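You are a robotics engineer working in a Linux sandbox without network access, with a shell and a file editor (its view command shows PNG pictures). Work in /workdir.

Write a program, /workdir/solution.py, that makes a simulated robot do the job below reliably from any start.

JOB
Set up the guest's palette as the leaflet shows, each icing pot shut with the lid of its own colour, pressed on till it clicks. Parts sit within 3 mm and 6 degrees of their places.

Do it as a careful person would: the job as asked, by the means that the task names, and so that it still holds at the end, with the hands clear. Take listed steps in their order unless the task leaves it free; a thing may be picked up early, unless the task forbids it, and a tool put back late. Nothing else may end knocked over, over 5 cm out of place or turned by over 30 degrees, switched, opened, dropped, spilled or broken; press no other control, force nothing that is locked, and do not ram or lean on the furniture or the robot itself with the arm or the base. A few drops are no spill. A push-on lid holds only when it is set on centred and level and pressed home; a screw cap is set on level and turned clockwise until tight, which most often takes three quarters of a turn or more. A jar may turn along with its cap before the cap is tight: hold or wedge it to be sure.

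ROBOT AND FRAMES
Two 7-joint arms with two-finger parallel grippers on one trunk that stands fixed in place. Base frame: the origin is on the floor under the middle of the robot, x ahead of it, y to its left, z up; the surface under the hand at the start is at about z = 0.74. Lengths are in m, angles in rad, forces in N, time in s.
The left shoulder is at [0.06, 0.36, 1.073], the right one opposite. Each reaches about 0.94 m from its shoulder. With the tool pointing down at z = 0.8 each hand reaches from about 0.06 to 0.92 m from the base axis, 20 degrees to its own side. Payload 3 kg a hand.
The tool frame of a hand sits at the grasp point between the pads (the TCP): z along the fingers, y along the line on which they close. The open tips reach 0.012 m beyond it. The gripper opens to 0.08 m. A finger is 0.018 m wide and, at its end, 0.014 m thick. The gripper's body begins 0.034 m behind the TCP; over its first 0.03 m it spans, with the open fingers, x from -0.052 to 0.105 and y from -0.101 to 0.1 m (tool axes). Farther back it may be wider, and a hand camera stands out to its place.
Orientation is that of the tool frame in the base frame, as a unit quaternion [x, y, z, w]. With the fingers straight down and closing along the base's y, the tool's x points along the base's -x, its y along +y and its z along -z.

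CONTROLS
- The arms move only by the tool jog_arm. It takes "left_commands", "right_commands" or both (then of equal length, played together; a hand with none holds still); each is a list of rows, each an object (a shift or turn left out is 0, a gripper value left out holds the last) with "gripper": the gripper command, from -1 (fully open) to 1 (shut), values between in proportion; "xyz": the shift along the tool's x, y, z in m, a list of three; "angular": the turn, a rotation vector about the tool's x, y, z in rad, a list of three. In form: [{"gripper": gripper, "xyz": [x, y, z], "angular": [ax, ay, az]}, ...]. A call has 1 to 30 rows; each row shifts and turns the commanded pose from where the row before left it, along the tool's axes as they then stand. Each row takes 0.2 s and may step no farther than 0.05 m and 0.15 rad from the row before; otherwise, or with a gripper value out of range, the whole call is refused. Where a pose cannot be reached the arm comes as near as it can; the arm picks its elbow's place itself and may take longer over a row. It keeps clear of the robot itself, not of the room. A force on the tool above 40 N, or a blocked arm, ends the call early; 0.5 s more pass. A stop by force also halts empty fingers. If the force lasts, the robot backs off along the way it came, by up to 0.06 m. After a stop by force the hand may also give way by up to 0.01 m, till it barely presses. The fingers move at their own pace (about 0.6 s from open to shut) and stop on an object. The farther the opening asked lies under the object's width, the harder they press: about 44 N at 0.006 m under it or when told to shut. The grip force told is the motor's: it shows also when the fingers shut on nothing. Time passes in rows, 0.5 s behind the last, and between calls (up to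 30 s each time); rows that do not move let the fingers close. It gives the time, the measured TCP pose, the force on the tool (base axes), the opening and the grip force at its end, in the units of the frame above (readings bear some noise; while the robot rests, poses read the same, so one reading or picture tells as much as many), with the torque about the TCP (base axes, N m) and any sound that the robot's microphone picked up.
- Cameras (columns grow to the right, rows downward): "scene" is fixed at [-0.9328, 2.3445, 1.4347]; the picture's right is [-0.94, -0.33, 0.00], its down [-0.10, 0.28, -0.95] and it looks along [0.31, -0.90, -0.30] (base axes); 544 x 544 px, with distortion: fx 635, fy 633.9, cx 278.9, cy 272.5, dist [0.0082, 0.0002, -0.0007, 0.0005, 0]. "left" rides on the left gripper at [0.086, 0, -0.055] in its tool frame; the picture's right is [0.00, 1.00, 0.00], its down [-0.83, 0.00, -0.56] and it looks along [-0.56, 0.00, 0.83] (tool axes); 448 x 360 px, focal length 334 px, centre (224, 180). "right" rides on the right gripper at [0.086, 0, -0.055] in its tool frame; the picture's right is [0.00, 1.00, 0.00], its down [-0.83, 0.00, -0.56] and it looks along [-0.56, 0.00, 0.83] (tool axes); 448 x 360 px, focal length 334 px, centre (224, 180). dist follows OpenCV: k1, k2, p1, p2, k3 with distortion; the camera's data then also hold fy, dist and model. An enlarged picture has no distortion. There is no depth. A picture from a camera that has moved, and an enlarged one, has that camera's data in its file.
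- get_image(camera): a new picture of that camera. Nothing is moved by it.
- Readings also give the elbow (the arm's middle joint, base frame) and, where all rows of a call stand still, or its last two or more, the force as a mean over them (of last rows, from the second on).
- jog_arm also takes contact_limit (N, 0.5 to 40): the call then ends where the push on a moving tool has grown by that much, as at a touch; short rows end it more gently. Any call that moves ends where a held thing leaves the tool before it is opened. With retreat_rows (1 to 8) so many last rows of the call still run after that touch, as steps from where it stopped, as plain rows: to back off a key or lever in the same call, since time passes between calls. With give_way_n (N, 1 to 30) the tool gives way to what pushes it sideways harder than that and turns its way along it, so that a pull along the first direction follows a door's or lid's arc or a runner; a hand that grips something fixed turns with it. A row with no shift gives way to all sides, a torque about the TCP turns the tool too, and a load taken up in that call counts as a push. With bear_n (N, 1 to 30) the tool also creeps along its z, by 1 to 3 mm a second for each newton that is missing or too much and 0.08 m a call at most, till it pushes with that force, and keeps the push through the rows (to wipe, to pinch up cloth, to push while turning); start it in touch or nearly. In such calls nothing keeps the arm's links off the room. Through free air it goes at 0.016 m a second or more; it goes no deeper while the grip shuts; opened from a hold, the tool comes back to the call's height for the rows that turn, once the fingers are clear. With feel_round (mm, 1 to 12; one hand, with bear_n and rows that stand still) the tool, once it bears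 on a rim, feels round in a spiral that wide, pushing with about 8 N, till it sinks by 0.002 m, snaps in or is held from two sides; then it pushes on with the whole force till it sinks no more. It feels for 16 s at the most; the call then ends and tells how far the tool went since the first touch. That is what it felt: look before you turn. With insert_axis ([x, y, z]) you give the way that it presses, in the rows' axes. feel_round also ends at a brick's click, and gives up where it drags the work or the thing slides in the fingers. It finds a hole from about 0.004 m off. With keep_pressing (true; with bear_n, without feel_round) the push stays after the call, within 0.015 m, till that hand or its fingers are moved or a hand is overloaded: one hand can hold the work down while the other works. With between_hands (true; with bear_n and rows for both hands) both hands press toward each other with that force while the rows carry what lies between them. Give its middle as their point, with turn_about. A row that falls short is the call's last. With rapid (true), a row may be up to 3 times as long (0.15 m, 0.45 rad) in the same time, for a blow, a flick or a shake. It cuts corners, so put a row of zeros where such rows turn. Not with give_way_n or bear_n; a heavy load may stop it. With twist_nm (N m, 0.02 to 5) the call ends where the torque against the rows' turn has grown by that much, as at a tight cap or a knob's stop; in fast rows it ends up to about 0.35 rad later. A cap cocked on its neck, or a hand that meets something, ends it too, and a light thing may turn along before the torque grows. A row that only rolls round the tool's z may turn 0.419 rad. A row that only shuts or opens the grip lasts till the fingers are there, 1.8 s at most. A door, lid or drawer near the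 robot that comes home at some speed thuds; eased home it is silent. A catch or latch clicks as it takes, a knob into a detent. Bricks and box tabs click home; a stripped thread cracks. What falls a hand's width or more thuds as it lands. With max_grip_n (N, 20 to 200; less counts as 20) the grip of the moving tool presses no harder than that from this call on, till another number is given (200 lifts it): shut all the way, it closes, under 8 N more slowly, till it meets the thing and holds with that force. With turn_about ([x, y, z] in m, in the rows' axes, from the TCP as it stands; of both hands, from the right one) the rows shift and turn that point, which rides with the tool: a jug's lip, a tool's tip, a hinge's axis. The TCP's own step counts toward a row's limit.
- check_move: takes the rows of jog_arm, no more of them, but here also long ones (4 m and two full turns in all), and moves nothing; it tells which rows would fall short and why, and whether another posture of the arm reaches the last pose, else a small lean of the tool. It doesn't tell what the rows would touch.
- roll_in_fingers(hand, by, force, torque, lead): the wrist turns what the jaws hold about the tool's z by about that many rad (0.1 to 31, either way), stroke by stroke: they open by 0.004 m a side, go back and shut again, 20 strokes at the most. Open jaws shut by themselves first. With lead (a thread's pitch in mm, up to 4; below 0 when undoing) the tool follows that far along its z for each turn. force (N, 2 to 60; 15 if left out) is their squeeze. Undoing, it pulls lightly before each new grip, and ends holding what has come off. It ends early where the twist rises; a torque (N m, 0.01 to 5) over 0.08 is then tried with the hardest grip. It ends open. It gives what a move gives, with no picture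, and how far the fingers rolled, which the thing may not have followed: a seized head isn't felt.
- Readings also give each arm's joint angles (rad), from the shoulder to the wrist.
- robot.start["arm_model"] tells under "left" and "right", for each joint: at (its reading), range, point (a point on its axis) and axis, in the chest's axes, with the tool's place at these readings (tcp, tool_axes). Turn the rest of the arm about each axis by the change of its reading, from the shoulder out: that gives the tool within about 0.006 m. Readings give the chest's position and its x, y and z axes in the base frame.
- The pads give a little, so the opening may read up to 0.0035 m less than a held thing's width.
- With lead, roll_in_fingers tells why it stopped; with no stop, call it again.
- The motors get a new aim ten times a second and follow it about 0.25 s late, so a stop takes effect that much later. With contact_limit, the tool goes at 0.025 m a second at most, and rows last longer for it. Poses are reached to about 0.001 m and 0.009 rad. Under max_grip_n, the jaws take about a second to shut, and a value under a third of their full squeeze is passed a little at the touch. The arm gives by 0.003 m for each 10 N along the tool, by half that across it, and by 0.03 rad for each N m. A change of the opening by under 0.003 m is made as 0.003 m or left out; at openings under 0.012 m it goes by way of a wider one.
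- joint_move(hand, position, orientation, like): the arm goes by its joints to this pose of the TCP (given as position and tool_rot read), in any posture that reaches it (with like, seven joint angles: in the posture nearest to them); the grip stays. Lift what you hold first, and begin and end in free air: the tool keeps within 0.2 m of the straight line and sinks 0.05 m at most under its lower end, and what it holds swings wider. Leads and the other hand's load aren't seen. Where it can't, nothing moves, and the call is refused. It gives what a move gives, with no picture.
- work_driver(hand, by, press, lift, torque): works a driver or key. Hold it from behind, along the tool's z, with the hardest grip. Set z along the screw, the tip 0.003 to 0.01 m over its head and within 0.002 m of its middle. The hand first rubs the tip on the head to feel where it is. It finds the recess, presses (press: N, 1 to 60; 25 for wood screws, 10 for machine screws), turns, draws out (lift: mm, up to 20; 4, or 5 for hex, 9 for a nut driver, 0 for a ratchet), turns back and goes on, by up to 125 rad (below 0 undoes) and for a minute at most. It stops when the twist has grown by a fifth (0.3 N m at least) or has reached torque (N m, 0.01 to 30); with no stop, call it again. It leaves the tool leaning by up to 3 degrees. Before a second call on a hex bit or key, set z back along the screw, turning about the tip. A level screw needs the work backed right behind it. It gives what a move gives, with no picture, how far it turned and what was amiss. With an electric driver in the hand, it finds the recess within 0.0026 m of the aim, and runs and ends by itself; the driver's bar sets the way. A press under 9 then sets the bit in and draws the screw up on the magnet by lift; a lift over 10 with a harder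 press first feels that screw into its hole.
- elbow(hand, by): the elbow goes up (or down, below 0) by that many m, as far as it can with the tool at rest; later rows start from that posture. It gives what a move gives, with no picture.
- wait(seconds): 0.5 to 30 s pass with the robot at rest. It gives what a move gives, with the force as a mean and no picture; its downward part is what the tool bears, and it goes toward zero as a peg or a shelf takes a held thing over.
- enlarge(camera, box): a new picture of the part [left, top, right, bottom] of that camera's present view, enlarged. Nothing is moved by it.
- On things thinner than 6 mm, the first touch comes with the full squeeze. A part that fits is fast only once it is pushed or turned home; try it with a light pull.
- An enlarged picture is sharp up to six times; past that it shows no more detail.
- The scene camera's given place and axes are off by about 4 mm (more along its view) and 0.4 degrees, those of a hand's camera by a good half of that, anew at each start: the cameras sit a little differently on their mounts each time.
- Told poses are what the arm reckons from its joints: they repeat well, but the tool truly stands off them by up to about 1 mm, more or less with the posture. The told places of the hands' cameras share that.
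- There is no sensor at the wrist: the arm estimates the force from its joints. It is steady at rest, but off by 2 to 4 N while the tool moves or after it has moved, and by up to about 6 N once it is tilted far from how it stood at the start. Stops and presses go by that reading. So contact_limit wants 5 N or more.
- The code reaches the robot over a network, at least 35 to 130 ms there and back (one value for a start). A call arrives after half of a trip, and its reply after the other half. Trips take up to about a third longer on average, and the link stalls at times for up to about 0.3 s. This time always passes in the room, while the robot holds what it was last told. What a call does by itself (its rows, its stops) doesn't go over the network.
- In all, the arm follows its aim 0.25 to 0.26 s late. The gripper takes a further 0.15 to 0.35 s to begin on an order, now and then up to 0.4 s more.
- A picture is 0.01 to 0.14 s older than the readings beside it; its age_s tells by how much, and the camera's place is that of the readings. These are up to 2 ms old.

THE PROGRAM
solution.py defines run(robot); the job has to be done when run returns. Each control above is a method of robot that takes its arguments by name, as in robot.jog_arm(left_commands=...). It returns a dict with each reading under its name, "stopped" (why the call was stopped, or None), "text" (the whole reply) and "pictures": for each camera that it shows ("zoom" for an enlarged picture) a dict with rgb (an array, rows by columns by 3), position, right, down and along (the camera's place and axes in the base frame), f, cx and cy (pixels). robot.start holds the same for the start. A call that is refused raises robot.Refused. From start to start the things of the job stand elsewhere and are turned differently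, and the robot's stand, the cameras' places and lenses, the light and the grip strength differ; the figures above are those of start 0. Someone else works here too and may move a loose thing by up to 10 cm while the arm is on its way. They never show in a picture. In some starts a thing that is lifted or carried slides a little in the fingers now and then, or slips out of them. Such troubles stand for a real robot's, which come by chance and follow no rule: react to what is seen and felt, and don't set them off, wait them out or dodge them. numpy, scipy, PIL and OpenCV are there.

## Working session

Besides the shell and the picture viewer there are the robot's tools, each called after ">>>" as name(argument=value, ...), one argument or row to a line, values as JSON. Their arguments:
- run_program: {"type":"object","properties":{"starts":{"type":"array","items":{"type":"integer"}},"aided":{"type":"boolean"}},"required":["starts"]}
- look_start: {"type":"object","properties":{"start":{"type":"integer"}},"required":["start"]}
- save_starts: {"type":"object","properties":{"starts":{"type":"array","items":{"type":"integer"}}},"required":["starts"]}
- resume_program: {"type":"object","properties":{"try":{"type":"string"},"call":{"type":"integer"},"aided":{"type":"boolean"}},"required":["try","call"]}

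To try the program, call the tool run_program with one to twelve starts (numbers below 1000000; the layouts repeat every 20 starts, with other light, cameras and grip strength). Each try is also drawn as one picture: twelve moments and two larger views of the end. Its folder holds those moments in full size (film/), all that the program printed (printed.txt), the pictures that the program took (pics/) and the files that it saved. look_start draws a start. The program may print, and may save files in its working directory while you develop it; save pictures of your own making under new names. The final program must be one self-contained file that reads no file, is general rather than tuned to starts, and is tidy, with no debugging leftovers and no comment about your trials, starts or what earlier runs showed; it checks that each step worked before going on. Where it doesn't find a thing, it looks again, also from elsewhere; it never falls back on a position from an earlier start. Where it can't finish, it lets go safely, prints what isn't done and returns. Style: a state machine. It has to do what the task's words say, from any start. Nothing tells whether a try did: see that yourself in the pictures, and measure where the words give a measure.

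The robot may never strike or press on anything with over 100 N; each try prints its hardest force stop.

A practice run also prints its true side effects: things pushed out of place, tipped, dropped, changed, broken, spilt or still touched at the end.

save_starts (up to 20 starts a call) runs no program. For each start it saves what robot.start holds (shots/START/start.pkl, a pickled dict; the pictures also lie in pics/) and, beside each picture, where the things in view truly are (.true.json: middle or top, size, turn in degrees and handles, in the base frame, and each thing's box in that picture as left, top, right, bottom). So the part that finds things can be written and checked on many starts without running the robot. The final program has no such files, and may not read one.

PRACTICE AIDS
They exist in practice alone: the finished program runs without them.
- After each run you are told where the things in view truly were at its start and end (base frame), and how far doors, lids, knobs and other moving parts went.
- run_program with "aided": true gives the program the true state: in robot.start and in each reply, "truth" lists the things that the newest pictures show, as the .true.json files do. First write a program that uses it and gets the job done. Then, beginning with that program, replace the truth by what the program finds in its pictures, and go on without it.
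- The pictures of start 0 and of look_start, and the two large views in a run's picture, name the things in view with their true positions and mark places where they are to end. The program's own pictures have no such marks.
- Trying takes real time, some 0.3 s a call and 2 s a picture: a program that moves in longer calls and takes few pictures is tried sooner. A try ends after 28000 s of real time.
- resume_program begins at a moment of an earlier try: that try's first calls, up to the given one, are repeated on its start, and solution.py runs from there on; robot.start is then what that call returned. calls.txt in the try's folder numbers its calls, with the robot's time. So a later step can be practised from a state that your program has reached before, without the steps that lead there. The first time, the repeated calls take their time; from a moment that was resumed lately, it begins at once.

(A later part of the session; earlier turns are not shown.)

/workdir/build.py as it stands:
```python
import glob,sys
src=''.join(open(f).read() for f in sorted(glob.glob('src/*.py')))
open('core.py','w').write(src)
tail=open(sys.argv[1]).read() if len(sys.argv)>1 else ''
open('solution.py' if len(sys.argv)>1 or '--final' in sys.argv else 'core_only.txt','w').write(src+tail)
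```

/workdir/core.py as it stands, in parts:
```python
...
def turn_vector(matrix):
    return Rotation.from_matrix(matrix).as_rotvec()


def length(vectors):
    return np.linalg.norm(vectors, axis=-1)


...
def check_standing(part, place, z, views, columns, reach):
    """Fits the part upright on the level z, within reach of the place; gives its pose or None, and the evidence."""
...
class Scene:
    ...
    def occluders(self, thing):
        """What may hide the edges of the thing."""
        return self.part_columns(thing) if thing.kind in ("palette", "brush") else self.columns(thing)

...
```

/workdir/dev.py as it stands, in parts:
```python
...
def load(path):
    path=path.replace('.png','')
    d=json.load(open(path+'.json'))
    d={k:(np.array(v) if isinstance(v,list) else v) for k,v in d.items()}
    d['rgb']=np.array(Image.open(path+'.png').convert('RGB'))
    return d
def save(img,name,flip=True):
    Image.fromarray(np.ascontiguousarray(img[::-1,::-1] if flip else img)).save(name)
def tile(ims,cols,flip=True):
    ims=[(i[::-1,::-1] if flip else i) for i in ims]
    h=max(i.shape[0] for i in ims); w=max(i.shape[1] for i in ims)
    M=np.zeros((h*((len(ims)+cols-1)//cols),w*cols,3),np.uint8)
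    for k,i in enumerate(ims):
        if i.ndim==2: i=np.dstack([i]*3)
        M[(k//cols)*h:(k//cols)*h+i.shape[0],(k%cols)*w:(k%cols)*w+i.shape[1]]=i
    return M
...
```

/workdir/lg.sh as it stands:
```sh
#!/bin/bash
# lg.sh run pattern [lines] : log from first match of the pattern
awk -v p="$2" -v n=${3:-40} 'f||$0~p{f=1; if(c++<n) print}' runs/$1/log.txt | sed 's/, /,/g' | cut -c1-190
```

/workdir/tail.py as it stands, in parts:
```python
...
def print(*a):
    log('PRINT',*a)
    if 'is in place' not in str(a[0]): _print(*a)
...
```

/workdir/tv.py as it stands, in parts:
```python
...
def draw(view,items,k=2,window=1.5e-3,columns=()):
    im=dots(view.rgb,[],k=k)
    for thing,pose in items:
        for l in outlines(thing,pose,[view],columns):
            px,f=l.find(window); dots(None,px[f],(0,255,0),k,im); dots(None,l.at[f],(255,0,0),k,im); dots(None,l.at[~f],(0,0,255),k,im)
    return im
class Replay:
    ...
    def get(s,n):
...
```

```bash
cd /workdir; ./lg.sh 012_start4 "plan teal lid" 70
```

```text
[171 252s 347r] plan teal lid left
  plan left cost 0.97 tilt 0 yaw -22 -52 at [501.3,-226.3,740.0] spot None
[172 252s 347r] approach teal lid left
  seen err [0.3,-0.5,0.5] tilt 0.0/0
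[174 255s 351r] grasp teal lid left
  hold#178 by [-0.2,-0.4,0.0] sup 0.97/37 w 0.0458 f 25.7 err [1.4,-0.7,-0.4] tilt 0.3/0
[179 260s 358r] carry teal lid left
[180 263s 363r] aim teal lid left
  load#181 kept by [0.0,0.0,0.0] 0.0deg kin err [0.8,-1.0,0.2] tilt 0.4/1 agr 0.52 err [0.8,-1.0,0.2] tilt 0.4/1
  pal#181 True seatmove [-0.1,-0.0] sup 0.92/131 err [0.8,0.3,0.0] tilt 0.0/0 miss [0.5,-0.4,48.4]
[183 266s 370r] press teal lid left
  STOP 184 jog_arm {'contact_limit': 7} stopped in row 5 (left hand): the force on the tool changed by as much as was asked; the commanded pose now lies on the row's line,as far along as the
  left 6.2 F [-0.2,1.1,-0.6] w 0.0455
[184 268s 372r] missed teal lid left
[185 269s 374r] carry teal lid left
[186 270s 376r] aim teal lid left
  load#187 kept by [0.0,0.0,0.0] 0.0deg kin err [0.2,-0.7,0.4] tilt 0.3/0 agr 0.52 err [0.2,-0.7,0.4] tilt 0.3/0
  pal#187 True seatmove [0.0,-0.3] sup 0.92/135 err [0.8,-0.1,0.0] tilt 0.0/0 miss [-0.1,0.2,48.6]
[189 273s 382r] press teal lid left
  STOP 190 jog_arm {'contact_limit': 7} stopped in row 5 (left hand): the force on the tool changed by as much as was asked; the commanded pose now lies on the row's line,as far along as the
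  left 6.5 F [-0.1,1.1,-0.2] w 0.0455
[190 275s 385r] missed teal lid left
[191 276s 388r] carry teal lid left
[192 277s 390r] aim teal lid left
  load#193 kept by [0.0,0.0,-0.5] 2.4deg kin err [0.5,-0.8,-0.5] tilt 0.1/2 agr 0.59 err [0.5,-0.8,-1.0] tilt 2.4/2
  pal#193 True seatmove [-0.0,0.2] sup 0.91/135 err [0.8,0.1,0.0] tilt 0.0/0 miss [0.0,0.1,47.2]
[195 280s 396r] press teal lid left
  STOP 196 jog_arm {'contact_limit': 7} stopped in row 5 (left hand): the force on the tool changed by as much as was asked; the commanded pose now lies on the row's line,as far along as the
  left 6.2 F [0.6,0.9,0.9] w 0.0455
[196 282s 399r] missed teal lid left
[197 283s 401r] carry teal lid left
[198 284s 403r] aim teal lid left
  load#199 SLID by [-0.0,0.0,0.2] -5.4deg kin err [0.2,-0.4,-0.7] tilt 0.2/5 agr 0.54 err [0.2,-0.4,-0.5] tilt 5.3/5
[199 284s 405r] carry teal lid left
[200 286s 407r] aim teal lid left
  load#201 kept by [-0.0,0.0,0.0] -0.0deg kin err [0.8,-0.5,-0.5] tilt 0.2/0 agr 0.58 err [0.8,-0.5,-0.5] tilt 0.2/0
  pal#201 True seatmove [0.1,-0.0] sup 0.90/135 err [0.9,0.1,0.0] tilt 0.0/0 miss [-0.6,0.2,48.7]
[203 289s 413r] press teal lid left
  STOP 204 jog_arm {'contact_limit': 7} stopped in row 6 (left hand): the force on the tool changed by as much as was asked; the commanded pose now lies on the row's line,as far along as the
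  left 6.5 F [-0.7,0.8,-0.3] w 0.0454
[204 291s 415r] missed teal lid left
[205 292s 418r] carry teal lid left
[206 293s 419r] aim teal lid left
  load#207 kept by [-0.0,0.0,-0.0] 0.0deg kin err [1.0,-1.1,-0.2] tilt 0.2/0 agr 0.57 err [1.0,-1.1,-0.2] tilt 0.2/0
  pal#207 True seatmove [-0.1,-0.0] sup 0.93/136 err [0.8,0.1,0.0] tilt 0.0/0 miss [0.6,0.7,48.0]
[209 296s 426r] press teal lid left
  STOP 210 jog_arm {'contact_limit': 7} stopped in row 3 (left hand): the force on the tool changed by as much as was asked; the commanded pose now lies on the row's line,as far along as the
  left 8.0 F [0.3,0.1,0.3] w 0.0454
[210 297s 429r] missed teal lid left
[211 298s 430r] carry teal lid left
[212 299s 432r] aim teal lid left
  load#213 kept by [0.0,0.0,0.0] 0.2deg kin err [0.7,-0.6,-0.3] tilt 0.2/0 agr 0.58 err [0.7,-0.6,-0.3] tilt 0.2/0
  pal#213 True seatmove [0.1,-0.1] sup 0.91/136 err [0.9,-0.0,0.0] tilt 0.0/0 miss [0.3,1.3,47.9]
[215 303s 439r] press teal lid left
  STOP 216 jog_arm {'contact_limit': 7} stopped in row 5 (left hand): the force on the tool changed by as much as was asked; the commanded pose now lies on the row's line,as far along as the
  left 6.2 F [-1.1,0.0,0.0] w 0.0455
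[216 304s 441r] missed teal lid left
[217 305s 443r] carry teal lid left
[218 307s 445r] aim teal lid left
  load#219 SLID by [-0.2,0.0,-0.2] 7.5deg kin err [0.8,-0.7,0.3] tilt 0.2/8 agr 0.60 err [0.6,-0.5,0.1] tilt 7.5/8
[219 307s 447r] carry teal lid left
[220 309s 450r] aim teal lid left
  load#221 kept by [0.2,0.0,0.0] -0.3deg kin err [0.7,-1.1,0.1] tilt 0.1/0 agr 0.62 err [0.8,-1.3,0.1] tilt 0.3/0
  pal#221 True seatmove [-0.0,0.1] sup 0.95/125 err [0.9,-0.0,0.0] tilt 0.0/0 miss [0.4,0.5,48.3]
[223 312s 456r] press teal lid left
  STOP 224 jog_arm {'contact_limit': 7} stopped in row 5 (left hand): the force on the tool changed by as much as was asked; the commanded pose now lies on the row's line,as far along as the
  left 5.9 F [-1.0,1.9,0.1] w 0.0456
[224 314s 459r] missed teal lid left
[225 315s 460r] carry teal lid left
[226 316s 462r] aim teal lid left
```

```bash
cd /workdir; for s in 6 9 10 11; do echo "== $s"; grep -A4 -E "\] press" runs/012_start$s/log.txt | grep -E "press|left [0-9-]|STOP|HEARD" | sed -E 's/STOP ([0-9]+) jog_arm.*stopped in row ([0-9]+).*/stop row \2/; s/\[[0-9]+ [0-9]+s [0-9]+r\] press/\nP/' | tr '\n' ' ' | sed 's/ P /\nP /g' | cut -c1-170; echo; done; cat runs/012_start4/calls.txt | sed -n 183,186p | cut -c1-400
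```

```text
== 6

P teal lid right   HEARD 172 snap   left 0.0 F [-5.3, -4.1, 20.7] w 0.0454 
P orange lid right   stop row 4   left 7.4 F [-0.5, 0.5, 1.1] w 0.0454 
P orange lid right   stop row 4   left 8.5 F [-0.4, 0.0, 1.4] w 0.0454 
P orange lid right   stop row 5   left 6.5 F [-0.7, 0.1, 0.7] w 0.0454 
P orange lid right   HEARD 210 snap   left 0.1 F [-5.0, -2.1, 20.2] w 0.0454 
P purple lid right   HEARD 230 snap   left -0.1 F [-3.5, -1.4, 20.0] w 0.0453 
P green lid right   HEARD 251 snap   left -1.1 F [-4.9, -0.5, 21.9] w 0.0453 
P pink lid right   stop row 5   left 6.0 F [-0.5, -0.5, 1.1] w 0.0453 
P pink lid right   stop row 5   left 5.6 F [-1.5, -1.2, 1.6] w 0.0453 
P pink lid right   stop row 5   left 6.5 F [0.7, -1.7, 1.7] w 0.0453 
P pink lid right   HEARD 292 snap   left -0.3 F [-3.1, -2.6, 16.9] w 0.0453 
P yellow lid right   HEARD 312 snap   left 0.2 F [-4.9, -1.6, 19.1] w 0.0451 

== 9

P teal lid right   HEARD 166 snap   left -0.2 F [-3.7, -2.7, 22.4] w 0.0454 
P orange lid right   HEARD 185 snap   left -0.7 F [-0.1, -1.5, 20.1] w 0.0454 
P purple lid right   stop row 5   left 6.2 F [-0.8, -0.8, 0.2] w 0.0453 
P purple lid right   stop row 5   left 5.9 F [-0.4, -0.3, 0.5] w 0.0454 
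P purple lid right   stop row 5   left 6.2 F [1.4, -1.0, 0.6] w 0.0453 
P purple lid right   HEARD 222 snap   left -0.1 F [-2.3, -2.0, 19.4] w 0.0453 
P green lid right   HEARD 242 snap   left -0.1 F [-3.7, -1.3, 24.7] w 0.0454 
P pink lid right   HEARD 261 snap   left -0.1 F [-1.2, -0.3, 18.1] w 0.0453 
P yellow lid right   HEARD 281 snap   left 0.0 F [-2.8, -3.5, 19.7] w 0.0458 

== 10

P teal lid right   HEARD 169 snap   left -0.3 F [-3.2, -2.1, 21.2] w 0.0455 
P orange lid right   HEARD 189 snap   left -0.3 F [-3.3, -3.0, 22.6] w 0.0451 
P purple lid right   HEARD 209 snap   left -1.1 F [-4.6, -1.0, 21.8] w 0.0455 
P green lid right   HEARD 229 snap   left -0.3 F [-3.5, -0.2, 23.2] w 0.0455 
P pink lid right   HEARD 249 snap   left -0.2 F [-5.5, 0.7, 19.0] w 0.0451 
P yellow lid right   HEARD 269 snap   left -0.3 F [-3.1, 0.4, 16.5] w 0.0455 

== 11

P teal lid right   HEARD 182 snap   left -0.1 F [2.2, -1.3, 16.8] w 0.0454 
P orange lid right   HEARD 201 snap   left -0.3 F [-1.7, -1.0, 19.3] w 0.0453 
P purple lid right   HEARD 220 snap   left 0.1 F [1.6, -1.0, 16.2] w 0.0451 
P green lid right   HEARD 240 snap   left -0.1 F [-1.1, -2.3, 19.1] w 0.0455 
P pink lid right   HEARD 260 snap   left -0.0 F [-1.0, -0.7, 17.1] w 0.0458 
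P yellow lid right   HEARD 280 snap   left -0.8 F [-2.4, -2.1, 20.1] w 0.0454 

183 266.4 s jog_arm
184 267.9 s jog_arm
185 268.9 s jog_arm
186 270.0 s jog_arm
```

```bash
cd /workdir; python - <<'E'
from tv import *
R=Replay('012_start4')
ims=[]
for n in (178,181,187):
    v,sc,p=R.get(n)
    pot=sc.parts['pot','teal']
    pose,ev=check_standing(pot,pot.pose.p[:2],pot.pose.p[2],[v],sc.occluders(pot),2e-3)
    T=v.truth; T=T['things'] if isinstance(T,dict) else T
    t=min([t for t in T if t['name']=='icing pot'],key=lambda t:length(np.array(t['centre'])-pot.pose.p))
    print(n,pot.pose.p*1e3,pose and pose.p*1e3,ev,t['centre'],t['tilt'])
    ims.append(draw(v,[(pot,pose or pot.pose)],k=2,columns=sc.occluders(pot)))
save(tile(ims[:2],2),'v/a.png',False)
E
```

```text
178 [386.42  12.43 743.5 ] None 0.0 [0.386, 0.012, 0.76] 0
181 [386.42  12.43 743.5 ] [386.16  12.25 743.5 ] 40.0 [0.386, 0.012, 0.76] 0
187 [386.31  12.42 743.5 ] [385.6   12.31 743.5 ] 40.0 [0.385, 0.013, 0.76] 0
```

View /workdir/v/a.png

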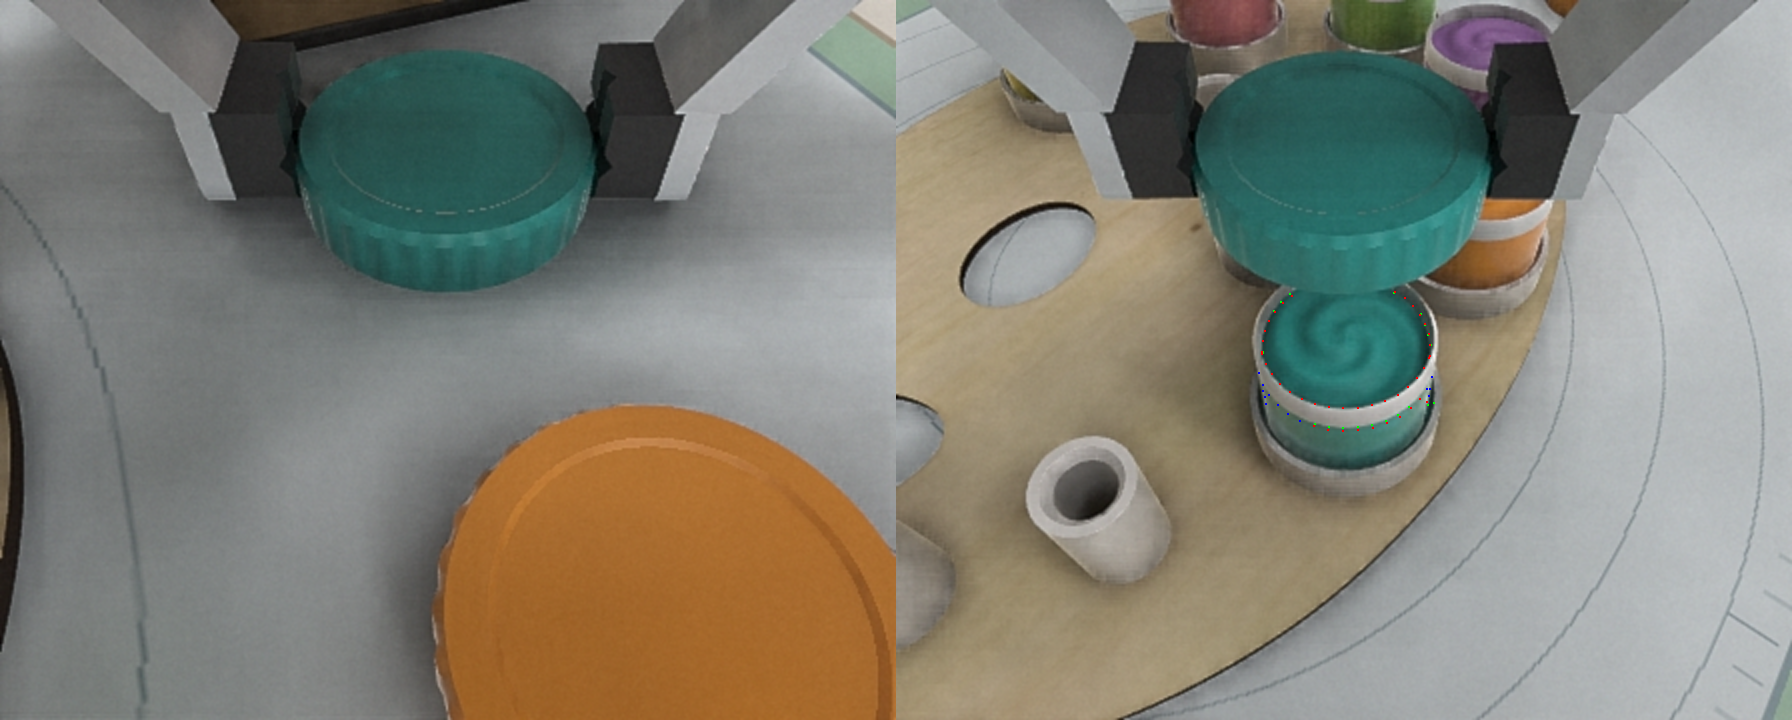

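```bash
cd /workdir; cat > solution.py <<'E'
import numpy as np
def run(robot):
    s=robot.start; z0=s['left_position'][2]
    def show(tag,r):
        T=r.get('truth') or []
        T=T['things'] if isinstance(T,dict) else T
        p=np.array(r['left_position'])
        near=[(t['name'][:7],t['centre'],t['tilt']) for t in T if np.hypot(*(np.array(t['centre'])-p)[:2])<.02]
        print(tag,np.round((p-s['left_position'])*1e3,1),r['left_contact_force'],r['left_ft_torque'],r.get('heard'),(r['stopped'] or '')[:60],near)
    show('0',robot.get_image(camera='left'))
    for i in range(10):
        r=robot.jog_arm(left_commands=[{'xyz':[0,0,.0015]}]); show(i,r)
        if r['left_contact_force'][2]>26 or r.get('heard'): break
    show('e',robot.get_image(camera='left'))
E
```

```text
(no output)
```

>>> resume_program(
  try="012_start4",
  call=183,
  aided=true,
)

```text
start 4: the program crashed; ended at 266 s after 1 calls; force stops 0; side effects: kit lid teal is still touched; picture: runs/013_start4/film.png
truly, at the start (base frame, m): welled palette middle [0.468, -0.008, 0.757], turned -90.0 degrees; icing pot middle [0.309, 0.113, 0.757], turned 98.0 degrees; icing pot middle [0.415, 0.244, 0.757], turned -142.0 degrees; icing pot middle [0.324, 0.261, 0.757], turned -174.0 degrees; icing pot middle [0.61, 0.262, 0.757], turned -22.0 degrees; icing pot middle [0.301, 0.186, 0.757], turned 115.0 degrees; sprinkle shaker middle [0.486, 0.27, 0.77], turned 116.0 degrees; sprinkle shaker middle [0.62, 0.06, 0.77], turned -103.0 degrees; round brush middle [0.576, -0.214, 0.813], turned -90.0 degrees; flat brush middle [0.576, -0.266, 0.806], turned -90.0 degrees; pot lid middle [0.657, -0.347, 0.745], turned -167.0 degrees; pot lid middle [0.671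, -0.271, 0.745], turned -112.0 degrees; pot lid middle [0.381, -0.32, 0.745], turned -103.0 degrees; pot lid middle [0.427, -0.219, 0.745], turned -164.0 degrees; pot lid middle [0.501, -0.226, 0.745], turned -84.0 degrees; brush block middle [0.576, -0.24, 0.756], turned -90.0 degrees
truly, at the end (base frame, m): welled palette middle [0.468, -0.008, 0.757], turned -90.0 degrees; icing pot middle [0.549, -0.034, 0.76], turned 99.0 degrees; icing pot middle [0.391, -0.051, 0.76], turned -21.0 degrees; icing pot middle [0.386, 0.012, 0.76], turned 115.0 degrees; sprinkle shaker middle [0.486, 0.27, 0.77], turned 116.0 degrees; sprinkle shaker middle [0.62, 0.06, 0.77], turned -103.0 degrees; flat brush middle [0.576, -0.266, 0.806], turned -90.0 degrees; pot lid middle [0.657, -0.347, 0.745], turned -167.0 degrees; pot lid middle [0.671, -0.271, 0.745], turned -112.0 degrees; pot lid middle [0.303, -0.315, 0.745], turned -67.0 degrees; pot lid middle [0.381, -0.32, 0.745], turned -103.0 degrees; pot lid middle [0.385, 0.013, 0.786], turned -114.0 degrees; brush block middle [0.576, -0.24, 0.756], turned -90.0 degrees; roof biscuit middle [0.325, -0.461, 0.744], turned -88.0 degrees; leaflet middle [0.789, 0.016, 0.873], turned -80.0 degrees; roof biscuit middle [0.412, -0.459, 0.744], turned -92.0 degrees
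Traceback (most recent call last):
  File "solution.py", line 10, in run
    show('0',robot.get_image(camera='left'))
    ~~~~^^^^^^^^^^^^^^^^^^^^^^^^^^^^^^^^^^^^
  File "solution.py", line 7, in show
    p=np.array(r['left_position'])
               ~^^^^^^^^^^^^^^^^^
KeyError: 'left_position'
```

```bash
cd /workdir; sed -i "s/p=np.array(r\['left_position'\])/r={**s,**r}; p=np.array(r['left_position'])/" solution.py; sed -i "s/print(tag,/print(tag,/" solution.py
```

```text
(no output)
```

>>> resume_program(
  try="012_start4",
  call=183,
  aided=true,
)

```text
start 4: the program ran to its end; ended at 274 s after 12 calls; force stops 0; side effects: kit lid teal is still touched; picture: runs/014_start4/film.png
truly, at the start (base frame, m): welled palette middle [0.468, -0.008, 0.757], turned -90.0 degrees; icing pot middle [0.309, 0.113, 0.757], turned 98.0 degrees; icing pot middle [0.415, 0.244, 0.757], turned -142.0 degrees; icing pot middle [0.324, 0.261, 0.757], turned -174.0 degrees; icing pot middle [0.61, 0.262, 0.757], turned -22.0 degrees; icing pot middle [0.301, 0.186, 0.757], turned 115.0 degrees; sprinkle shaker middle [0.486, 0.27, 0.77], turned 116.0 degrees; sprinkle shaker middle [0.62, 0.06, 0.77], turned -103.0 degrees; round brush middle [0.576, -0.214, 0.813], turned -90.0 degrees; flat brush middle [0.576, -0.266, 0.806], turned -90.0 degrees; pot lid middle [0.657, -0.347, 0.745], turned -167.0 degrees; pot lid middle [0.671, -0.271, 0.745], turned -112.0 degrees; pot lid middle [0.381, -0.32, 0.745], turned -103.0 degrees; pot lid middle [0.427, -0.219, 0.745], turned -164.0 degrees; pot lid middle [0.501, -0.226, 0.745], turned -84.0 degrees; brush block middle [0.576, -0.24, 0.756], turned -90.0 degrees
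truly, at the end (base frame, m): welled palette middle [0.468, -0.008, 0.757], turned -90.0 degrees; icing pot middle [0.549, -0.033, 0.76], turned 99.0 degrees; icing pot middle [0.391, -0.051, 0.76], turned -21.0 degrees; icing pot middle [0.386, 0.013, 0.76], turned 116.0 degrees; sprinkle shaker middle [0.486, 0.27, 0.77], turned 116.0 degrees; sprinkle shaker middle [0.62, 0.06, 0.77], turned -103.0 degrees; flat brush middle [0.576, -0.266, 0.806], turned -90.0 degrees; pot lid middle [0.657, -0.347, 0.745], turned -167.0 degrees; pot lid middle [0.671, -0.271, 0.745], turned -112.0 degrees; pot lid middle [0.303, -0.315, 0.745], turned -67.0 degrees; pot lid middle [0.381, -0.32, 0.745], turned -103.0 degrees; pot lid middle [0.386, 0.013, 0.776], turned -114.0 degrees; brush block middle [0.576, -0.24, 0.756], turned -90.0 degrees; roof biscuit middle [0.325, -0.461, 0.744], turned -88.0 degrees; leaflet middle [0.789, 0.016, 0.873], turned -80.0 degrees; roof biscuit middle [0.412, -0.459, 0.744], turned -92.0 degrees
0 [0. 0. 0.] [-1.1, 1.5, -0.2] [-0.17, -0.01, -0.03] None  [('icing p', [0.386, 0.012, 0.76], 0), ('pot lid', [0.385, 0.013, 0.786], 1)]
0 [ 0.1  0.1 -1.7] [-0.2, 1.2, -0.1] [-0.17, 0.11, -0.03] None  [('icing p', [0.386, 0.012, 0.76], 0), ('pot lid', [0.385, 0.013, 0.784], 1)]
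1 [ 0.   0.2 -3.8] [-0.3, 1.7, -0.8] [-0.14, 0.07, -0.01] None  [('icing p', [0.386, 0.012, 0.76], 0), ('pot lid', [0.385, 0.013, 0.782], 1)]
2 [ 0.2  0.  -4.2] [-0.3, 1.4, 1.2] [-0.21, 0.0, 0.01] None  [('icing p', [0.386, 0.012, 0.76], 0), ('pot lid', [0.385, 0.013, 0.782], 0)]
3 [ 0.   0.1 -6.4] [-0.6, 1.5, -0.1] [-0.3, -0.03, 0.02] None  [('icing p', [0.385, 0.013, 0.76], 0), ('pot lid', [0.385, 0.013, 0.78], 1)]
4 [ 0.3  0.3 -8. ] [-0.8, 1.6, 0.3] [-0.23, 0.0, 0.07] None  [('icing p', [0.386, 0.013, 0.76], 0), ('pot lid', [0.385, 0.013, 0.778], 0)]
5 [ 0.4  0.5 -9.3] [-1.2, 1.8, 0.8] [-0.24, -0.09, 0.11] None  [('icing p', [0.386, 0.013, 0.76], 0), ('pot lid', [0.385, 0.013, 0.777], 0)]
6 [ 0.2  0.  -9.8] [-2.0, 1.8, 4.7] [-0.22, -0.12, 0.08] None  [('icing p', [0.386, 0.013, 0.76], 0), ('pot lid', [0.386, 0.013, 0.776], 0)]
7 [ 0.5 -0.1 -9.9] [-2.7, 2.3, 8.8] [-0.19, -0.11, 0.08] None  [('icing p', [0.386, 0.013, 0.76], 0), ('pot lid', [0.386, 0.013, 0.776], 0)]
8 [ 0.6 -0.3 -9.9] [-1.7, 3.1, 11.9] [-0.2, -0.13, 0.08] None  [('icing p', [0.386, 0.013, 0.76], 0), ('pot lid', [0.386, 0.013, 0.776], 0)]
9 [  0.6  -0.3 -10. ] [-1.4, 1.6, 13.9] [-0.22, -0.13, 0.08] None  [('icing p', [0.386, 0.013, 0.76], 0), ('pot lid', [0.386, 0.013, 0.776], 0)]
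e [0. 0. 0.] [-1.1, 1.5, -0.2] [-0.17, -0.01, -0.03] None  [('icing p', [0.386, 0.013, 0.76], 0), ('pot lid', [0.386, 0.013, 0.776], 0)]
```

```bash
cd /workdir; cat > solution.py <<'E'
import numpy as np
def run(robot):
    s=robot.start; p0=np.array(s['left_position'])
    def near(r):
        T=r.get('truth') or []
        T=T['things'] if isinstance(T,dict) else T
        return [(np.round((np.array(t['centre'])-[.386,.012,0])[:2]*1e3).tolist(),t['tilt']) for t in T if np.hypot(*(np.array(t['centre'])-p0)[:2])<.02]
    J=lambda *xyz,**k: robot.jog_arm(left_commands=[{'xyz':list(np.array(xyz)*1e-3)}],**k)
    for off in [(-1.2,0),(-2.4,0),(-3.6,0),(1.2,0),(2.4,0),(0,1.5),(0,-1.5),(0,2.5),(0,-2.5)]:
        r=J(*off,0); a=near(r); out=[]; n=0
        for i in range(8):
            r=J(0,0,1.5); n+=1; dz=(r['left_position'][2]-p0[2])*1e3; out.append(f"{dz:.1f}/{r['left_contact_force'][2]:.0f}")
            if dz<-7 or r['left_contact_force'][2]>11: break
        print(off,a,' '.join(out),near(r),r['left_contact_force'][:2])
        J(0,0,-1.5*n); J(-off[0],-off[1],0)
E
```

```text
(no output)
```

>>> resume_program(
  try="012_start4",
  call=183,
  aided=true,
)

```text
start 4: the program ran to its end; ended at 328 s after 81 calls; force stops 0; side effects: kit lid teal is still touched; picture: runs/015_start4/film.png
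truly, at the start (base frame, m): welled palette middle [0.468, -0.008, 0.757], turned -90.0 degrees; icing pot middle [0.309, 0.113, 0.757], turned 98.0 degrees; icing pot middle [0.415, 0.244, 0.757], turned -142.0 degrees; icing pot middle [0.324, 0.261, 0.757], turned -174.0 degrees; icing pot middle [0.61, 0.262, 0.757], turned -22.0 degrees; icing pot middle [0.301, 0.186, 0.757], turned 115.0 degrees; sprinkle shaker middle [0.486, 0.27, 0.77], turned 116.0 degrees; sprinkle shaker middle [0.62, 0.06, 0.77], turned -103.0 degrees; round brush middle [0.576, -0.214, 0.813], turned -90.0 degrees; flat brush middle [0.576, -0.266, 0.806], turned -90.0 degrees; pot lid middle [0.657, -0.347, 0.745], turned -167.0 degrees; pot lid middle [0.671, -0.271, 0.745], turned -112.0 degrees; pot lid middle [0.381, -0.32, 0.745], turned -103.0 degrees; pot lid middle [0.427, -0.219, 0.745], turned -164.0 degrees; pot lid middle [0.501, -0.226, 0.745], turned -84.0 degrees; brush block middle [0.576, -0.24, 0.756], turned -90.0 degrees
truly, at the end (base frame, m): welled palette middle [0.465, -0.005, 0.757], turned -90.0 degrees; icing pot middle [0.546, -0.031, 0.76], turned 99.0 degrees; icing pot middle [0.417, -0.103, 0.76], turned -174.0 degrees; icing pot middle [0.388, -0.048, 0.76], turned -21.0 degrees; icing pot middle [0.383, 0.015, 0.76], turned 117.0 degrees; sprinkle shaker middle [0.486, 0.27, 0.77], turned 116.0 degrees; sprinkle shaker middle [0.62, 0.06, 0.77], turned -103.0 degrees; flat brush middle [0.576, -0.266, 0.806], turned -90.0 degrees; pot lid middle [0.657, -0.347, 0.745], turned -167.0 degrees; pot lid middle [0.671, -0.271, 0.745], turned -112.0 degrees; pot lid middle [0.303, -0.315, 0.745], turned -67.0 degrees; pot lid middle [0.381,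 -0.32, 0.745], turned -103.0 degrees; pot lid middle [0.385, 0.013, 0.785], turned -117.0 degrees; brush block middle [0.576, -0.24, 0.756], turned -90.0 degrees; roof biscuit middle [0.325, -0.461, 0.744], turned -88.0 degrees; leaflet middle [0.789, 0.016, 0.873], turned -80.0 degrees
(-1.2, 0) [([0.0, 0.0], 0), ([0.0, 0.0], 1)] -2.4/-1 -3.9/-1 -4.8/-1 -6.3/-1 -8.1/-0 [([0.0, 0.0], 0), ([0.0, 0.0], 1)] [-0.2, 1.6]
(-2.4, 0) [([0.0, 0.0], 0), ([1.0, -1.0], 1)] -2.2/-1 -3.4/-1 -4.2/0 -4.7/4 -5.7/6 -9.0/4 [([1.0, 0.0], 2), ([1.0, 0.0], 4)] [-0.7, 0.5]
(-3.6, 0) [([0.0, 0.0], 0), ([1.0, -1.0], 4)] -1.9/0 -3.7/0 -4.9/1 -5.1/6 -5.4/9 -6.8/9 -7.1/12 [([0.0, 0.0], 0), ([2.0, -2.0], 11)] [-1.4, 1.3]
(1.2, 0) [([-1.0, 2.0], 0), ([-2.0, 2.0], 11)] -1.4/2 -3.7/1 -5.1/1 -7.0/1 [([-1.0, 3.0], 0), ([-1.0, 2.0], 8)] [1.5, 0.0]
(2.4, 0) [([-2.0, 3.0], 0), ([-2.0, 3.0], 8)] -1.1/1 -2.2/2 -4.8/0 -6.6/-0 -8.1/0 [([-2.0, 3.0], 0), ([-2.0, 3.0], 6)] [1.0, 0.1]
(0, 1.5) [([-2.0, 3.0], 0), ([0.0, 2.0], 6)] -2.1/-0 -3.0/-0 -4.7/2 -5.1/6 -5.3/9 -5.7/12 [([-1.0, 3.0], 0), ([0.0, 1.0], 7)] [-2.9, -1.1]
(0, -1.5) [([-1.0, 4.0], 0), ([-2.0, 1.0], 7)] -1.9/-0 -3.8/-0 -4.3/1 -4.9/4 -5.1/8 -6.2/10 -7.0/13 [([-2.0, 3.0], 0), ([-1.0, 0.0], 13)] [0.7, 2.0]
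(0, 2.5) [([-2.0, 3.0], 0), ([1.0, 3.0], 13)] -1.7/0 -3.7/1 -4.1/2 -5.3/3 -5.4/6 -5.8/12 [([-1.0, 4.0], 0), ([1.0, 2.0], 13)] [-3.5, -0.8]
(0, -2.5) [([-1.0, 5.0], 0), ([-2.0, 0.0], 13)] -1.2/1 -2.8/3 -4.6/2 -4.8/6 -5.5/6 -6.7/8 -6.8/11 -6.9/17 [([-3.0, 3.0], 0), ([-1.0, 0.0], 15)] [-0.9, 1.3]
```

```bash
cd /workdir; for s in 4 6 7 8 9 10 11 12 13; do echo -n "$s: "; grep -E "hold#" runs/012_start$s/log.txt | sed -E 's/.* w ([0-9.]+) f ([0-9.]+).*/\2/' | tr '\n' ' '; echo; done; ./lg.sh 012_start12 "plan yellow pot" 46
```

```text
4: 26.0 25.8 25.9 25.5 25.5 25.5 25.9 25.7 
6: 22.8 23.6 24.4 24.0 24.1 21.4 41.1 41.2 41.0 40.9 41.2 40.9 21.8 24.1 29.9 30.6 
7: 23.8 24.5 23.9 23.4 24.2 23.8 31.1 30.8 31.0 30.8 31.1 30.9 23.9 24.3 31.4 
8: 24.8 24.1 24.2 24.6 24.5 24.2 28.5 27.9 27.8 28.1 28.6 28.1 24.4 24.6 24.6 24.2 27.7 
9: 24.8 25.9 24.4 24.0 24.6 25.1 32.5 31.9 31.7 32.2 31.9 31.7 25.4 24.5 31.8 
10: 22.2 22.0 22.4 22.2 22.6 22.8 33.0 33.4 33.3 32.8 32.8 33.2 23.1 23.0 22.7 32.9 32.9 
11: 21.9 21.7 22.2 22.5 22.6 26.6 22.5 39.6 40.2 39.7 39.0 39.5 39.7 22.3 22.3 27.6 30.4 
12: 20.8 22.6 22.2 23.2 23.1 22.7 
13: 24.2 23.0 24.2 23.9 
[87 145s 212r] plan yellow pot left
  plan left cost 3.08 tilt 0 yaw -67 -67 at [316.6,224.9,740.0] spot None
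[88 145s 214r] approach yellow pot left
  seen err [0.8,0.7,0.0] tilt 0.0/0
[90 149s 218r] grasp yellow pot left
PRINT The yellow pot is not between the fingers as it should be.
[95 156s 224r] search yellow pot left
[101 160s 233r] plan yellow pot left
  plan left cost 3.07 tilt 0 yaw -67 -67 at [316.8,224.7,740.0] spot None
[102 160s 234r] approach yellow pot left
  STOP 103 jog_arm {} stopped in row 20 (left hand): the force on the tool passed its limit at 41 N (the readings are from after the stop); the commanded pose is now the measured one [[0.8,-
[105 175s 247r] plan yellow pot left
  CHECK left hand would fall short: row 1,2,3,4,5 (row 1: the arm would meet the robot's body; short by 0.012 m and 0.035 rad; another posture of the arm reaches the last pose)
  CHECK left hand would fall short: row 1,2,3,4,5 (row 1: the arm would meet the robot's body; short by 0.012 m and 0.035 rad; another posture of the arm reaches the last pose)
  CHECK left hand would fall short: row 1,2,3,4,5 (row 1: the arm would meet the robot's body; short by 0.012 m and 0.035 rad; another posture of the arm reaches the last pose)
  CHECK left hand would fall short: row 2,3,4 (row 2: the arm would meet the robot's body; short by 0.161 m and 0.367 rad; another posture of the arm reaches the last pose)
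  CHECK left hand would fall short: row 1,2,3,4,5,6 (row 1: the arm would meet the robot's body; short by 0.012 m and 0.035 rad; another posture of the arm reaches the last pose)
  CHECK left hand would fall short: row 1,2,3,4,5,6 (row 1: the arm would meet the robot's body; short by 0.019 m and 0.07 rad; another posture of the arm reaches the last pose)
  CHECK left hand would fall short: row 1,2,3,4,5,6 (row 1: the arm would meet the robot's body; short by 0.021 m and 0.087 rad; another posture of the arm reaches the last pose)
  CHECK left hand would fall short: row 1,2,3,4,5,6 (row 1: the arm would meet the robot's body; short by 0.012 m and 0.035 rad; another posture of the arm reaches the last pose)
  CHECK left hand would fall short: row 1,2,3,4,5,6 (row 1: the arm would meet the robot's body; short by 0.012 m and 0.035 rad; another posture of the arm reaches the last pose)
  CHECK left hand would fall short: row 1,2,3,4,5,6 (row 1: the arm would meet the robot's body; short by 0.006 m and 0.0 rad; another posture of the arm reaches the last pose)
  CHECK left hand would fall short: row 1,2,3,4,5,6 (row 1: the arm would meet the robot's body; short by 0.012 m and 0.035 rad; another posture of the arm reaches the last pose)
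  CHECK left hand would fall short: row 1,2,3,4,5,6 (row 1: the arm would meet the robot's body; short by 0.021 m and 0.087 rad; another posture of the arm reaches the last pose)
  CHECK left hand would fall short: row 1,2,3,4,5,6,7 (row 1: the arm would meet the robot's body; short by 0.02 m and 0.07 rad; another posture of the arm reaches the last pose)
  CHECK left hand would fall short: row 1,2,3,4,5,6 (row 1: the arm would meet the robot's body; short by 0.012 m and 0.035 rad; another posture of the arm reaches the last pose)
  CHECK left hand would fall short: row 1,2,3,4,5,6 (row 1: the arm would meet the robot's body; short by 0.019 m and 0.07 rad; another posture of the arm reaches the last pose)
  CHECK left hand would fall short: row 1,2,3,4,5,6 (row 1: the arm would meet the robot's body; short by 0.019 m and 0.07 rad; another posture of the arm reaches the last pose)
  CHECK left hand would fall short: row 1,2,3,4,5,6 (row 1: the arm would meet the robot's body; short by 0.012 m and 0.035 rad; another posture of the arm reaches the last pose)
  CHECK left hand would fall short: row 1,2,3,4,5,6 (row 1: the arm would meet the robot's body; short by 0.019 m and 0.07 rad; another posture of the arm reaches the last pose)
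  CHECK left hand would fall short: row 1,2,3,4,5,6,7 (row 1: the arm would meet the robot's body; short by 0.006 m and 0.0 rad; another posture of the arm reaches the last pose)
  CHECK left hand would fall short: row 1,2,3,4,5,6 (row 1: the arm would meet the robot's body; short by 0.012 m and 0.035 rad; another posture of the arm reaches the last pose)
  CHECK left hand would fall short: row 1,2,3,4,5,6 (row 1: the arm would meet the robot's body; short by 0.019 m and 0.07 rad; another posture of the arm reaches the last pose)
  CHECK left hand would fall short: row 1,2,3,4,5,6 (row 1: the arm would meet the robot's body; short by 0.006 m and 0.0 rad; another posture of the arm reaches the last pose)
  CHECK left hand would fall short: row 1,2,3,4,5,6 (row 1: the arm would meet the robot's body; short by 0.012 m and 0.035 rad; another posture of the arm reaches the last pose)
  CHECK left hand would fall short: row 1,2,3,4,5,6 (row 1: the arm would meet the robot's body; short by 0.019 m and 0.07 rad; another posture of the arm reaches the last pose)
  CHECK left hand would fall short: row 1,2,3,4,5,6 (row 1: the arm would meet the robot's body; short by 0.022 m and 0.087 rad; another posture of the arm reaches the last pose)
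  CHECK left hand would fall short: row 1,2,3,4,5,6 (row 1: the arm would meet the robot's body; short by 0.012 m and 0.035 rad; another posture of the arm reaches the last pose)
  CHECK left hand would fall short: row 1,2,3,4,5,6 (row 1: the arm would meet the robot's body; short by 0.017 m and 0.052 rad; another posture of the arm reaches the last pose)
  CHECK left hand would fall short: row 1,2,3,4,5,6,7 (row 1: the arm would meet the robot's body; short by 0.017 m and 0.052 rad; another posture of the arm reaches the last pose)
  CHECK left hand would fall short: row 1,2,3,4,5,6 (row 1: the arm would meet the robot's body; short by 0.012 m and 0.035 rad; another posture of the arm reaches the last pose)
  CHECK left hand would fall short: row 1,2,3,4,5,6 (row 1: the arm would meet the robot's body; short by 0.021 m and 0.087 rad; another posture of the arm reaches the last pose)
  CHECK left hand would fall short: row 1,2,3,4,5,6 (row 1: the arm would meet the robot's body; short by 0.01 m and 0.052 rad; another posture of the arm reaches the last pose)
  CHECK left hand would fall short: row 1,2,3,4,5,6 (row 1: the arm would meet the robot's body; short by 0.012 m and 0.035 rad; another posture of the arm reaches the last pose)
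  CHECK left hand would fall short: row 1,2,3,4,5,6 (row 1: the arm would meet the robot's body; short by 0.017 m and 0.052 rad; another posture of the arm reaches the last pose)
  CHECK left hand would fall short: row 1,2,3,4,5,6 (row 1: the arm would meet the robot's body; short by 0.019 m and 0.07 rad; another posture of the arm reaches the last pose)
```

```bash
cd /workdir; grep -v CHECK runs/012_start12/log.txt | awk '/plan yellow pot/{f=1} f' | cut -c1-230 | head -48; python - <<'E'
from tv import *
R=Replay('012_start12')
ns=[n for n in R.V if 85<n<101]
print(ns)
ims=[]
for n in ns[:6]:
    v,sc,p=R.get(n); ims.append(v.rgb)
    d=R.V[n]; print(n,np.round(d['pose'][0],3),np.round(d['aim'][0],3),np.degrees(length(turn_vector(d['pose'][1].T@d['aim'][1]))).round(1))
save(tile(ims,3),'v/a.png',False)
E
```

```text
[87 145s 212r] plan yellow pot left
  plan left cost 3.08 tilt 0 yaw -67 -67 at [316.6, 224.9, 740.0] spot None
[88 145s 214r] approach yellow pot left
  seen err [0.8, 0.7, 0.0] tilt 0.0/0
[90 149s 218r] grasp yellow pot left
PRINT The yellow pot is not between the fingers as it should be.
[95 156s 224r] search yellow pot left
[101 160s 233r] plan yellow pot left
  plan left cost 3.07 tilt 0 yaw -67 -67 at [316.8, 224.7, 740.0] spot None
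[102 160s 234r] approach yellow pot left
  STOP 103 jog_arm {} stopped in row 20 (left hand): the force on the tool passed its limit at 41 N (the readings are from after the stop); the commanded pose is now the measured one [[0.8, -2.0, 5.7]]
[105 175s 247r] plan yellow pot left
PRINT No hand has a clear way to take the yellow pot.
[145 175s 292r] search yellow pot left
[151 186s 302r] plan yellow pot left
  plan left cost 8.55 tilt 12 yaw -60 -60 at [317.2, 224.5, 740.0] spot None
[155 186s 306r] approach yellow pot left
  seen err [0.9, 0.6, 0.0] tilt 0.0/0
[157 194s 313r] grasp yellow pot left
  hold#161 by [0.1, 0.3, 0.0] sup 0.75/65 w 0.039 f 22.2 err [0.7, 0.2, 0.3] tilt 0.1/0
[162 199s 321r] carry yellow pot left
[163 202s 326r] aim yellow pot left
  load#164 kept by [-0.0, 0.0, -0.0] 0.0deg kin err [1.7, 0.1, 0.4] tilt 0.6/1 agr 0.89 err [1.7, 0.1, 0.4] tilt 0.6/1
  pal#164 True seatmove [-0.2, -0.3] sup 0.83/117 err [1.3, 0.6, 0.0] tilt 0.0/0 miss [2.0, 1.8, 54.9]
[166 206s 334r] insert yellow pot left
  left 0.0 F [-2.0, 1.1, 1.4] w 0.039
[167 208s 338r] release yellow pot left
[169 212s 341r] verify yellow pot left
  pal#170 True seatmove [-0.4, 1.3] sup 0.79/130 err [0.8, 0.6, 0.0] tilt 0.0/0 
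PRINT The yellow pot is in place.
[170 212s 342r] next_part yellow pot left
[170 212s 342r] plan teal pot left
  plan left cost 2.58 tilt 0 yaw -52 -52 at [428.2, 272.0, 740.0] spot None
[171 212s 343r] approach teal pot left
  seen err [0.8, 0.9, 0.0] tilt 0.0/0
[173 215s 346r] grasp teal pot left
  hold#177 by [-0.4, 0.5, 0.0] sup 0.76/67 w 0.039 f 23.2 err [1.1, 0.1, 0.1] tilt 0.3/0
[178 221s 353r] carry teal pot left
[179 223s 356r] aim teal pot left
  load#180 kept by [0.0, 0.0, 0.0] 0.0deg kin err [1.5, 0.8, 0.4] tilt 0.6/1 agr 0.88 err [1.5, 0.8, 0.4] tilt 0.6/1
  pal#180 True seatmove [0.1, -0.4] sup 0.92/128 err [1.0, 0.4, 0.0] tilt 0.0/0 miss [0.6, 0.6, 53.9]
[182 227s 363r] insert teal pot left
  STOP 183 jog_arm {'contact_limit': 7} stopped in row 8 (left hand): the force on the tool changed by as much as was asked; the commanded pose now lies on the row's line, as far along as the tool got [[-0.6, 2.6, 0.4]]
  left 0.2 F [-0.6, 2.6, 0.4] w 0.039
[183 229s 367r] release teal pot left
[185 232s 370r] verify teal pot left
  pal#186 True seatmove [-0.4, 0.0] sup 0.92/237 err [0.6, 0.4, 0.0] tilt 0.0/0 
PRINT The teal pot is in place.
[87, 90, 97, 99]
87 [ 0.55 -0.07  0.83] [ 0.55 -0.07  0.83] 0.2
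90 [0.32 0.23 0.83] [0.32 0.23 0.83] 0.1
97 [0.32 0.22 0.81] [0.18 0.3  1.1 ] 69.9
99 [0.31 0.22 0.81] [0.18 0.14 1.1 ] 69.9
```

View /workdir/runs/012_start12/film.png

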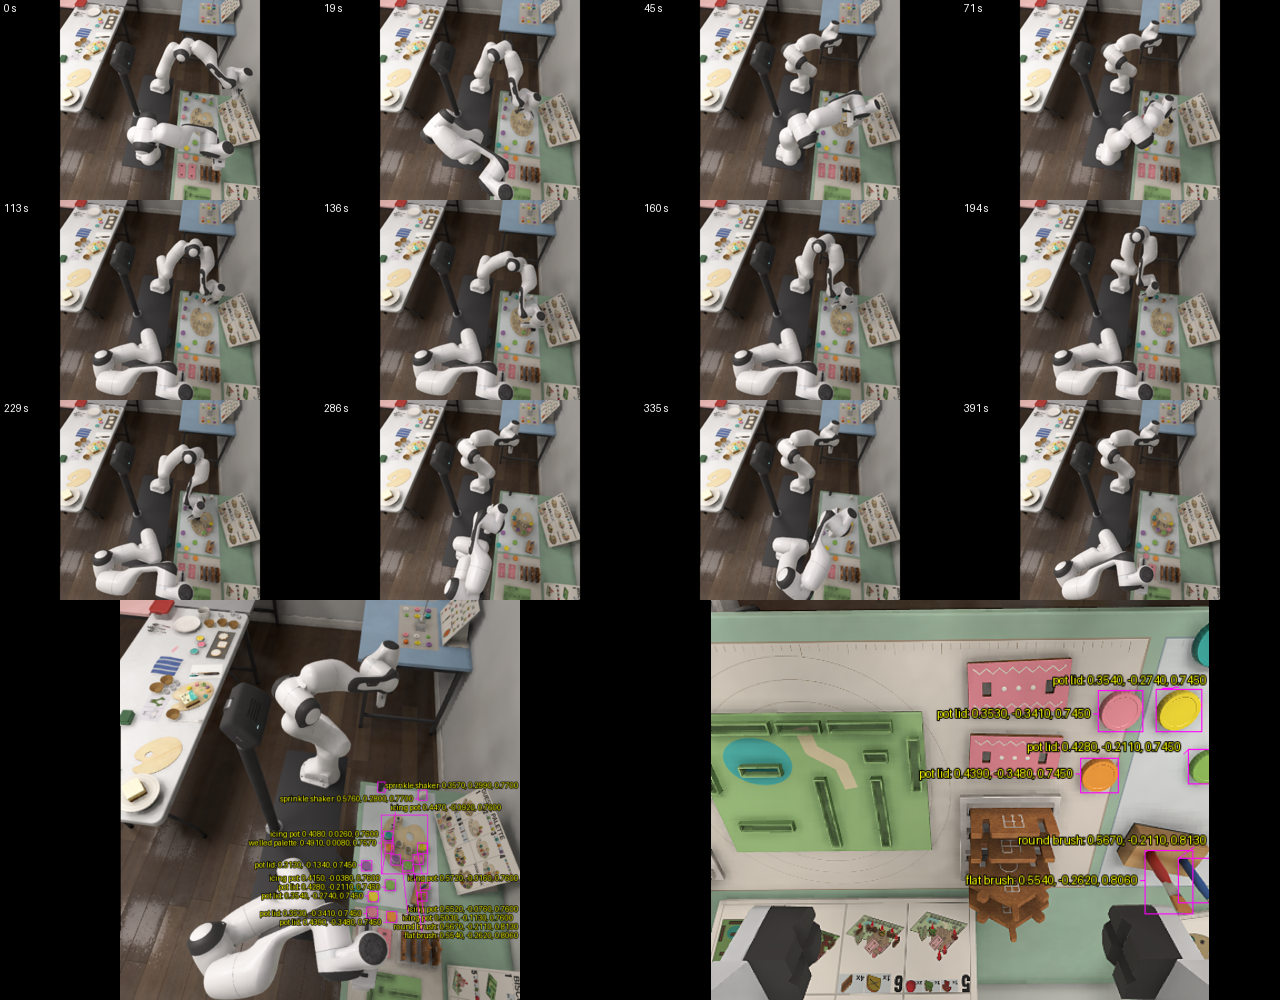

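```bash
cd /workdir; python - <<'E'
import pickle
st=pickle.load(open('shots/12/start.pkl','rb'))
print({k:v for k,v in st.items() if k not in('pictures','text','arm_model','truth')})
print(st['arm_model']['left'])
E
cat > solution.py <<'E'
import numpy as np
def run(robot):
    def show(r): print(r['text'].replace('\n',' | ')[:900],'\n')
    show(robot.wait(seconds=.5))
    show(robot.jog_arm(left_commands=[{'xyz':[0,0,.015]}]*4))
    show(robot.check_move(left_commands=[{'xyz':[0,0,-.3]}]))
    show(robot.jog_arm(left_commands=[{'xyz':[0,0,-.015]}]*4))
    show(robot.jog_arm(left_commands=[{'xyz':[0,0,-.04]}]*4))
E
```

```text
{'stopped': None, 'clock': 0.0, 'left_position': [0.671, 0.1839, 1.0531], 'left_tool_rot': [0.0, 1.0, 0.0, 0.0], 'left_contact_force': [0.0, 0.0, 0.0], 'left_ft_torque': [0.0, 0.0, 0.0], 'left_gripper_width': 0.08, 'left_finger_force': 0.0, 'left_joint angles': [0.209, 0.281, 0.08, 1.744, -0.026, 1.117, 0.297], 'left_elbow': [0.2219, 0.319, 1.3539], 'right_position': [0.5039, -0.3582, 1.0422], 'right_tool_rot': [0.0, 1.0, 0.0, 0.0], 'right_contact_force': [0.0, 0.0, 0.0], 'right_ft_torque': [0.0, 0.0, 0.0], 'right_gripper_width': 0.08, 'right_finger_force': 0.0, 'right_joint angles': [-0.014, -0.278, 0.016, 2.452, 0.005, 0.967, -0.002], 'right_elbow': [0.0529, -0.3591, 1.4001], 'chest position': [0.0, 0.0, 1.0729], 'chest axes': [[1.0, 0.0004, 0.0], [-0.0004, 1.0, 0.0], [0.0, 0.0, 1.0]]}
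{'at': [0.20892, 0.281, 0.08029, 1.74376, -0.02548, 1.11753, 0.2974], 'range': [[-2.86234, 2.86234], [-1.72788, 1.72788], [-2.86234, 2.86234], [0.10472, 3.03687], [-2.86234, 2.86234], [-0.57596, 3.12414], [-3.64774, 2.07694]], 'point': [[0.06, 0.36, 0.0], [0.06, 0.36, 0.0], [0.1457, 0.3418, 0.3036], [0.2217, 0.319, 0.2808], [0.5869, 0.2093, 0.1869], [0.5869, 0.2093, 0.1869], [0.6711, 0.1836, 0.0799]], 'axis': [[0.0, 0.0, -1.0], [0.2074, 0.9783, 0.0], [-0.2713, 0.0575, -0.9608], [0.2821, 0.9591, -0.0222], [-0.8598, 0.2631, 0.4377], [0.2928, 0.9562, 0.0006], [-0.0004, -0.0005, 1.0]], 'slides': [False, False, False, False, False, False, False], 'tcp': [0.6711, 0.1837, -0.0201], 'tool_axes': [[-1.0, -0.0002, -0.0004], [-0.0002, 1.0, 0.0005], [0.0004, 0.0005, -1.0]]}
```

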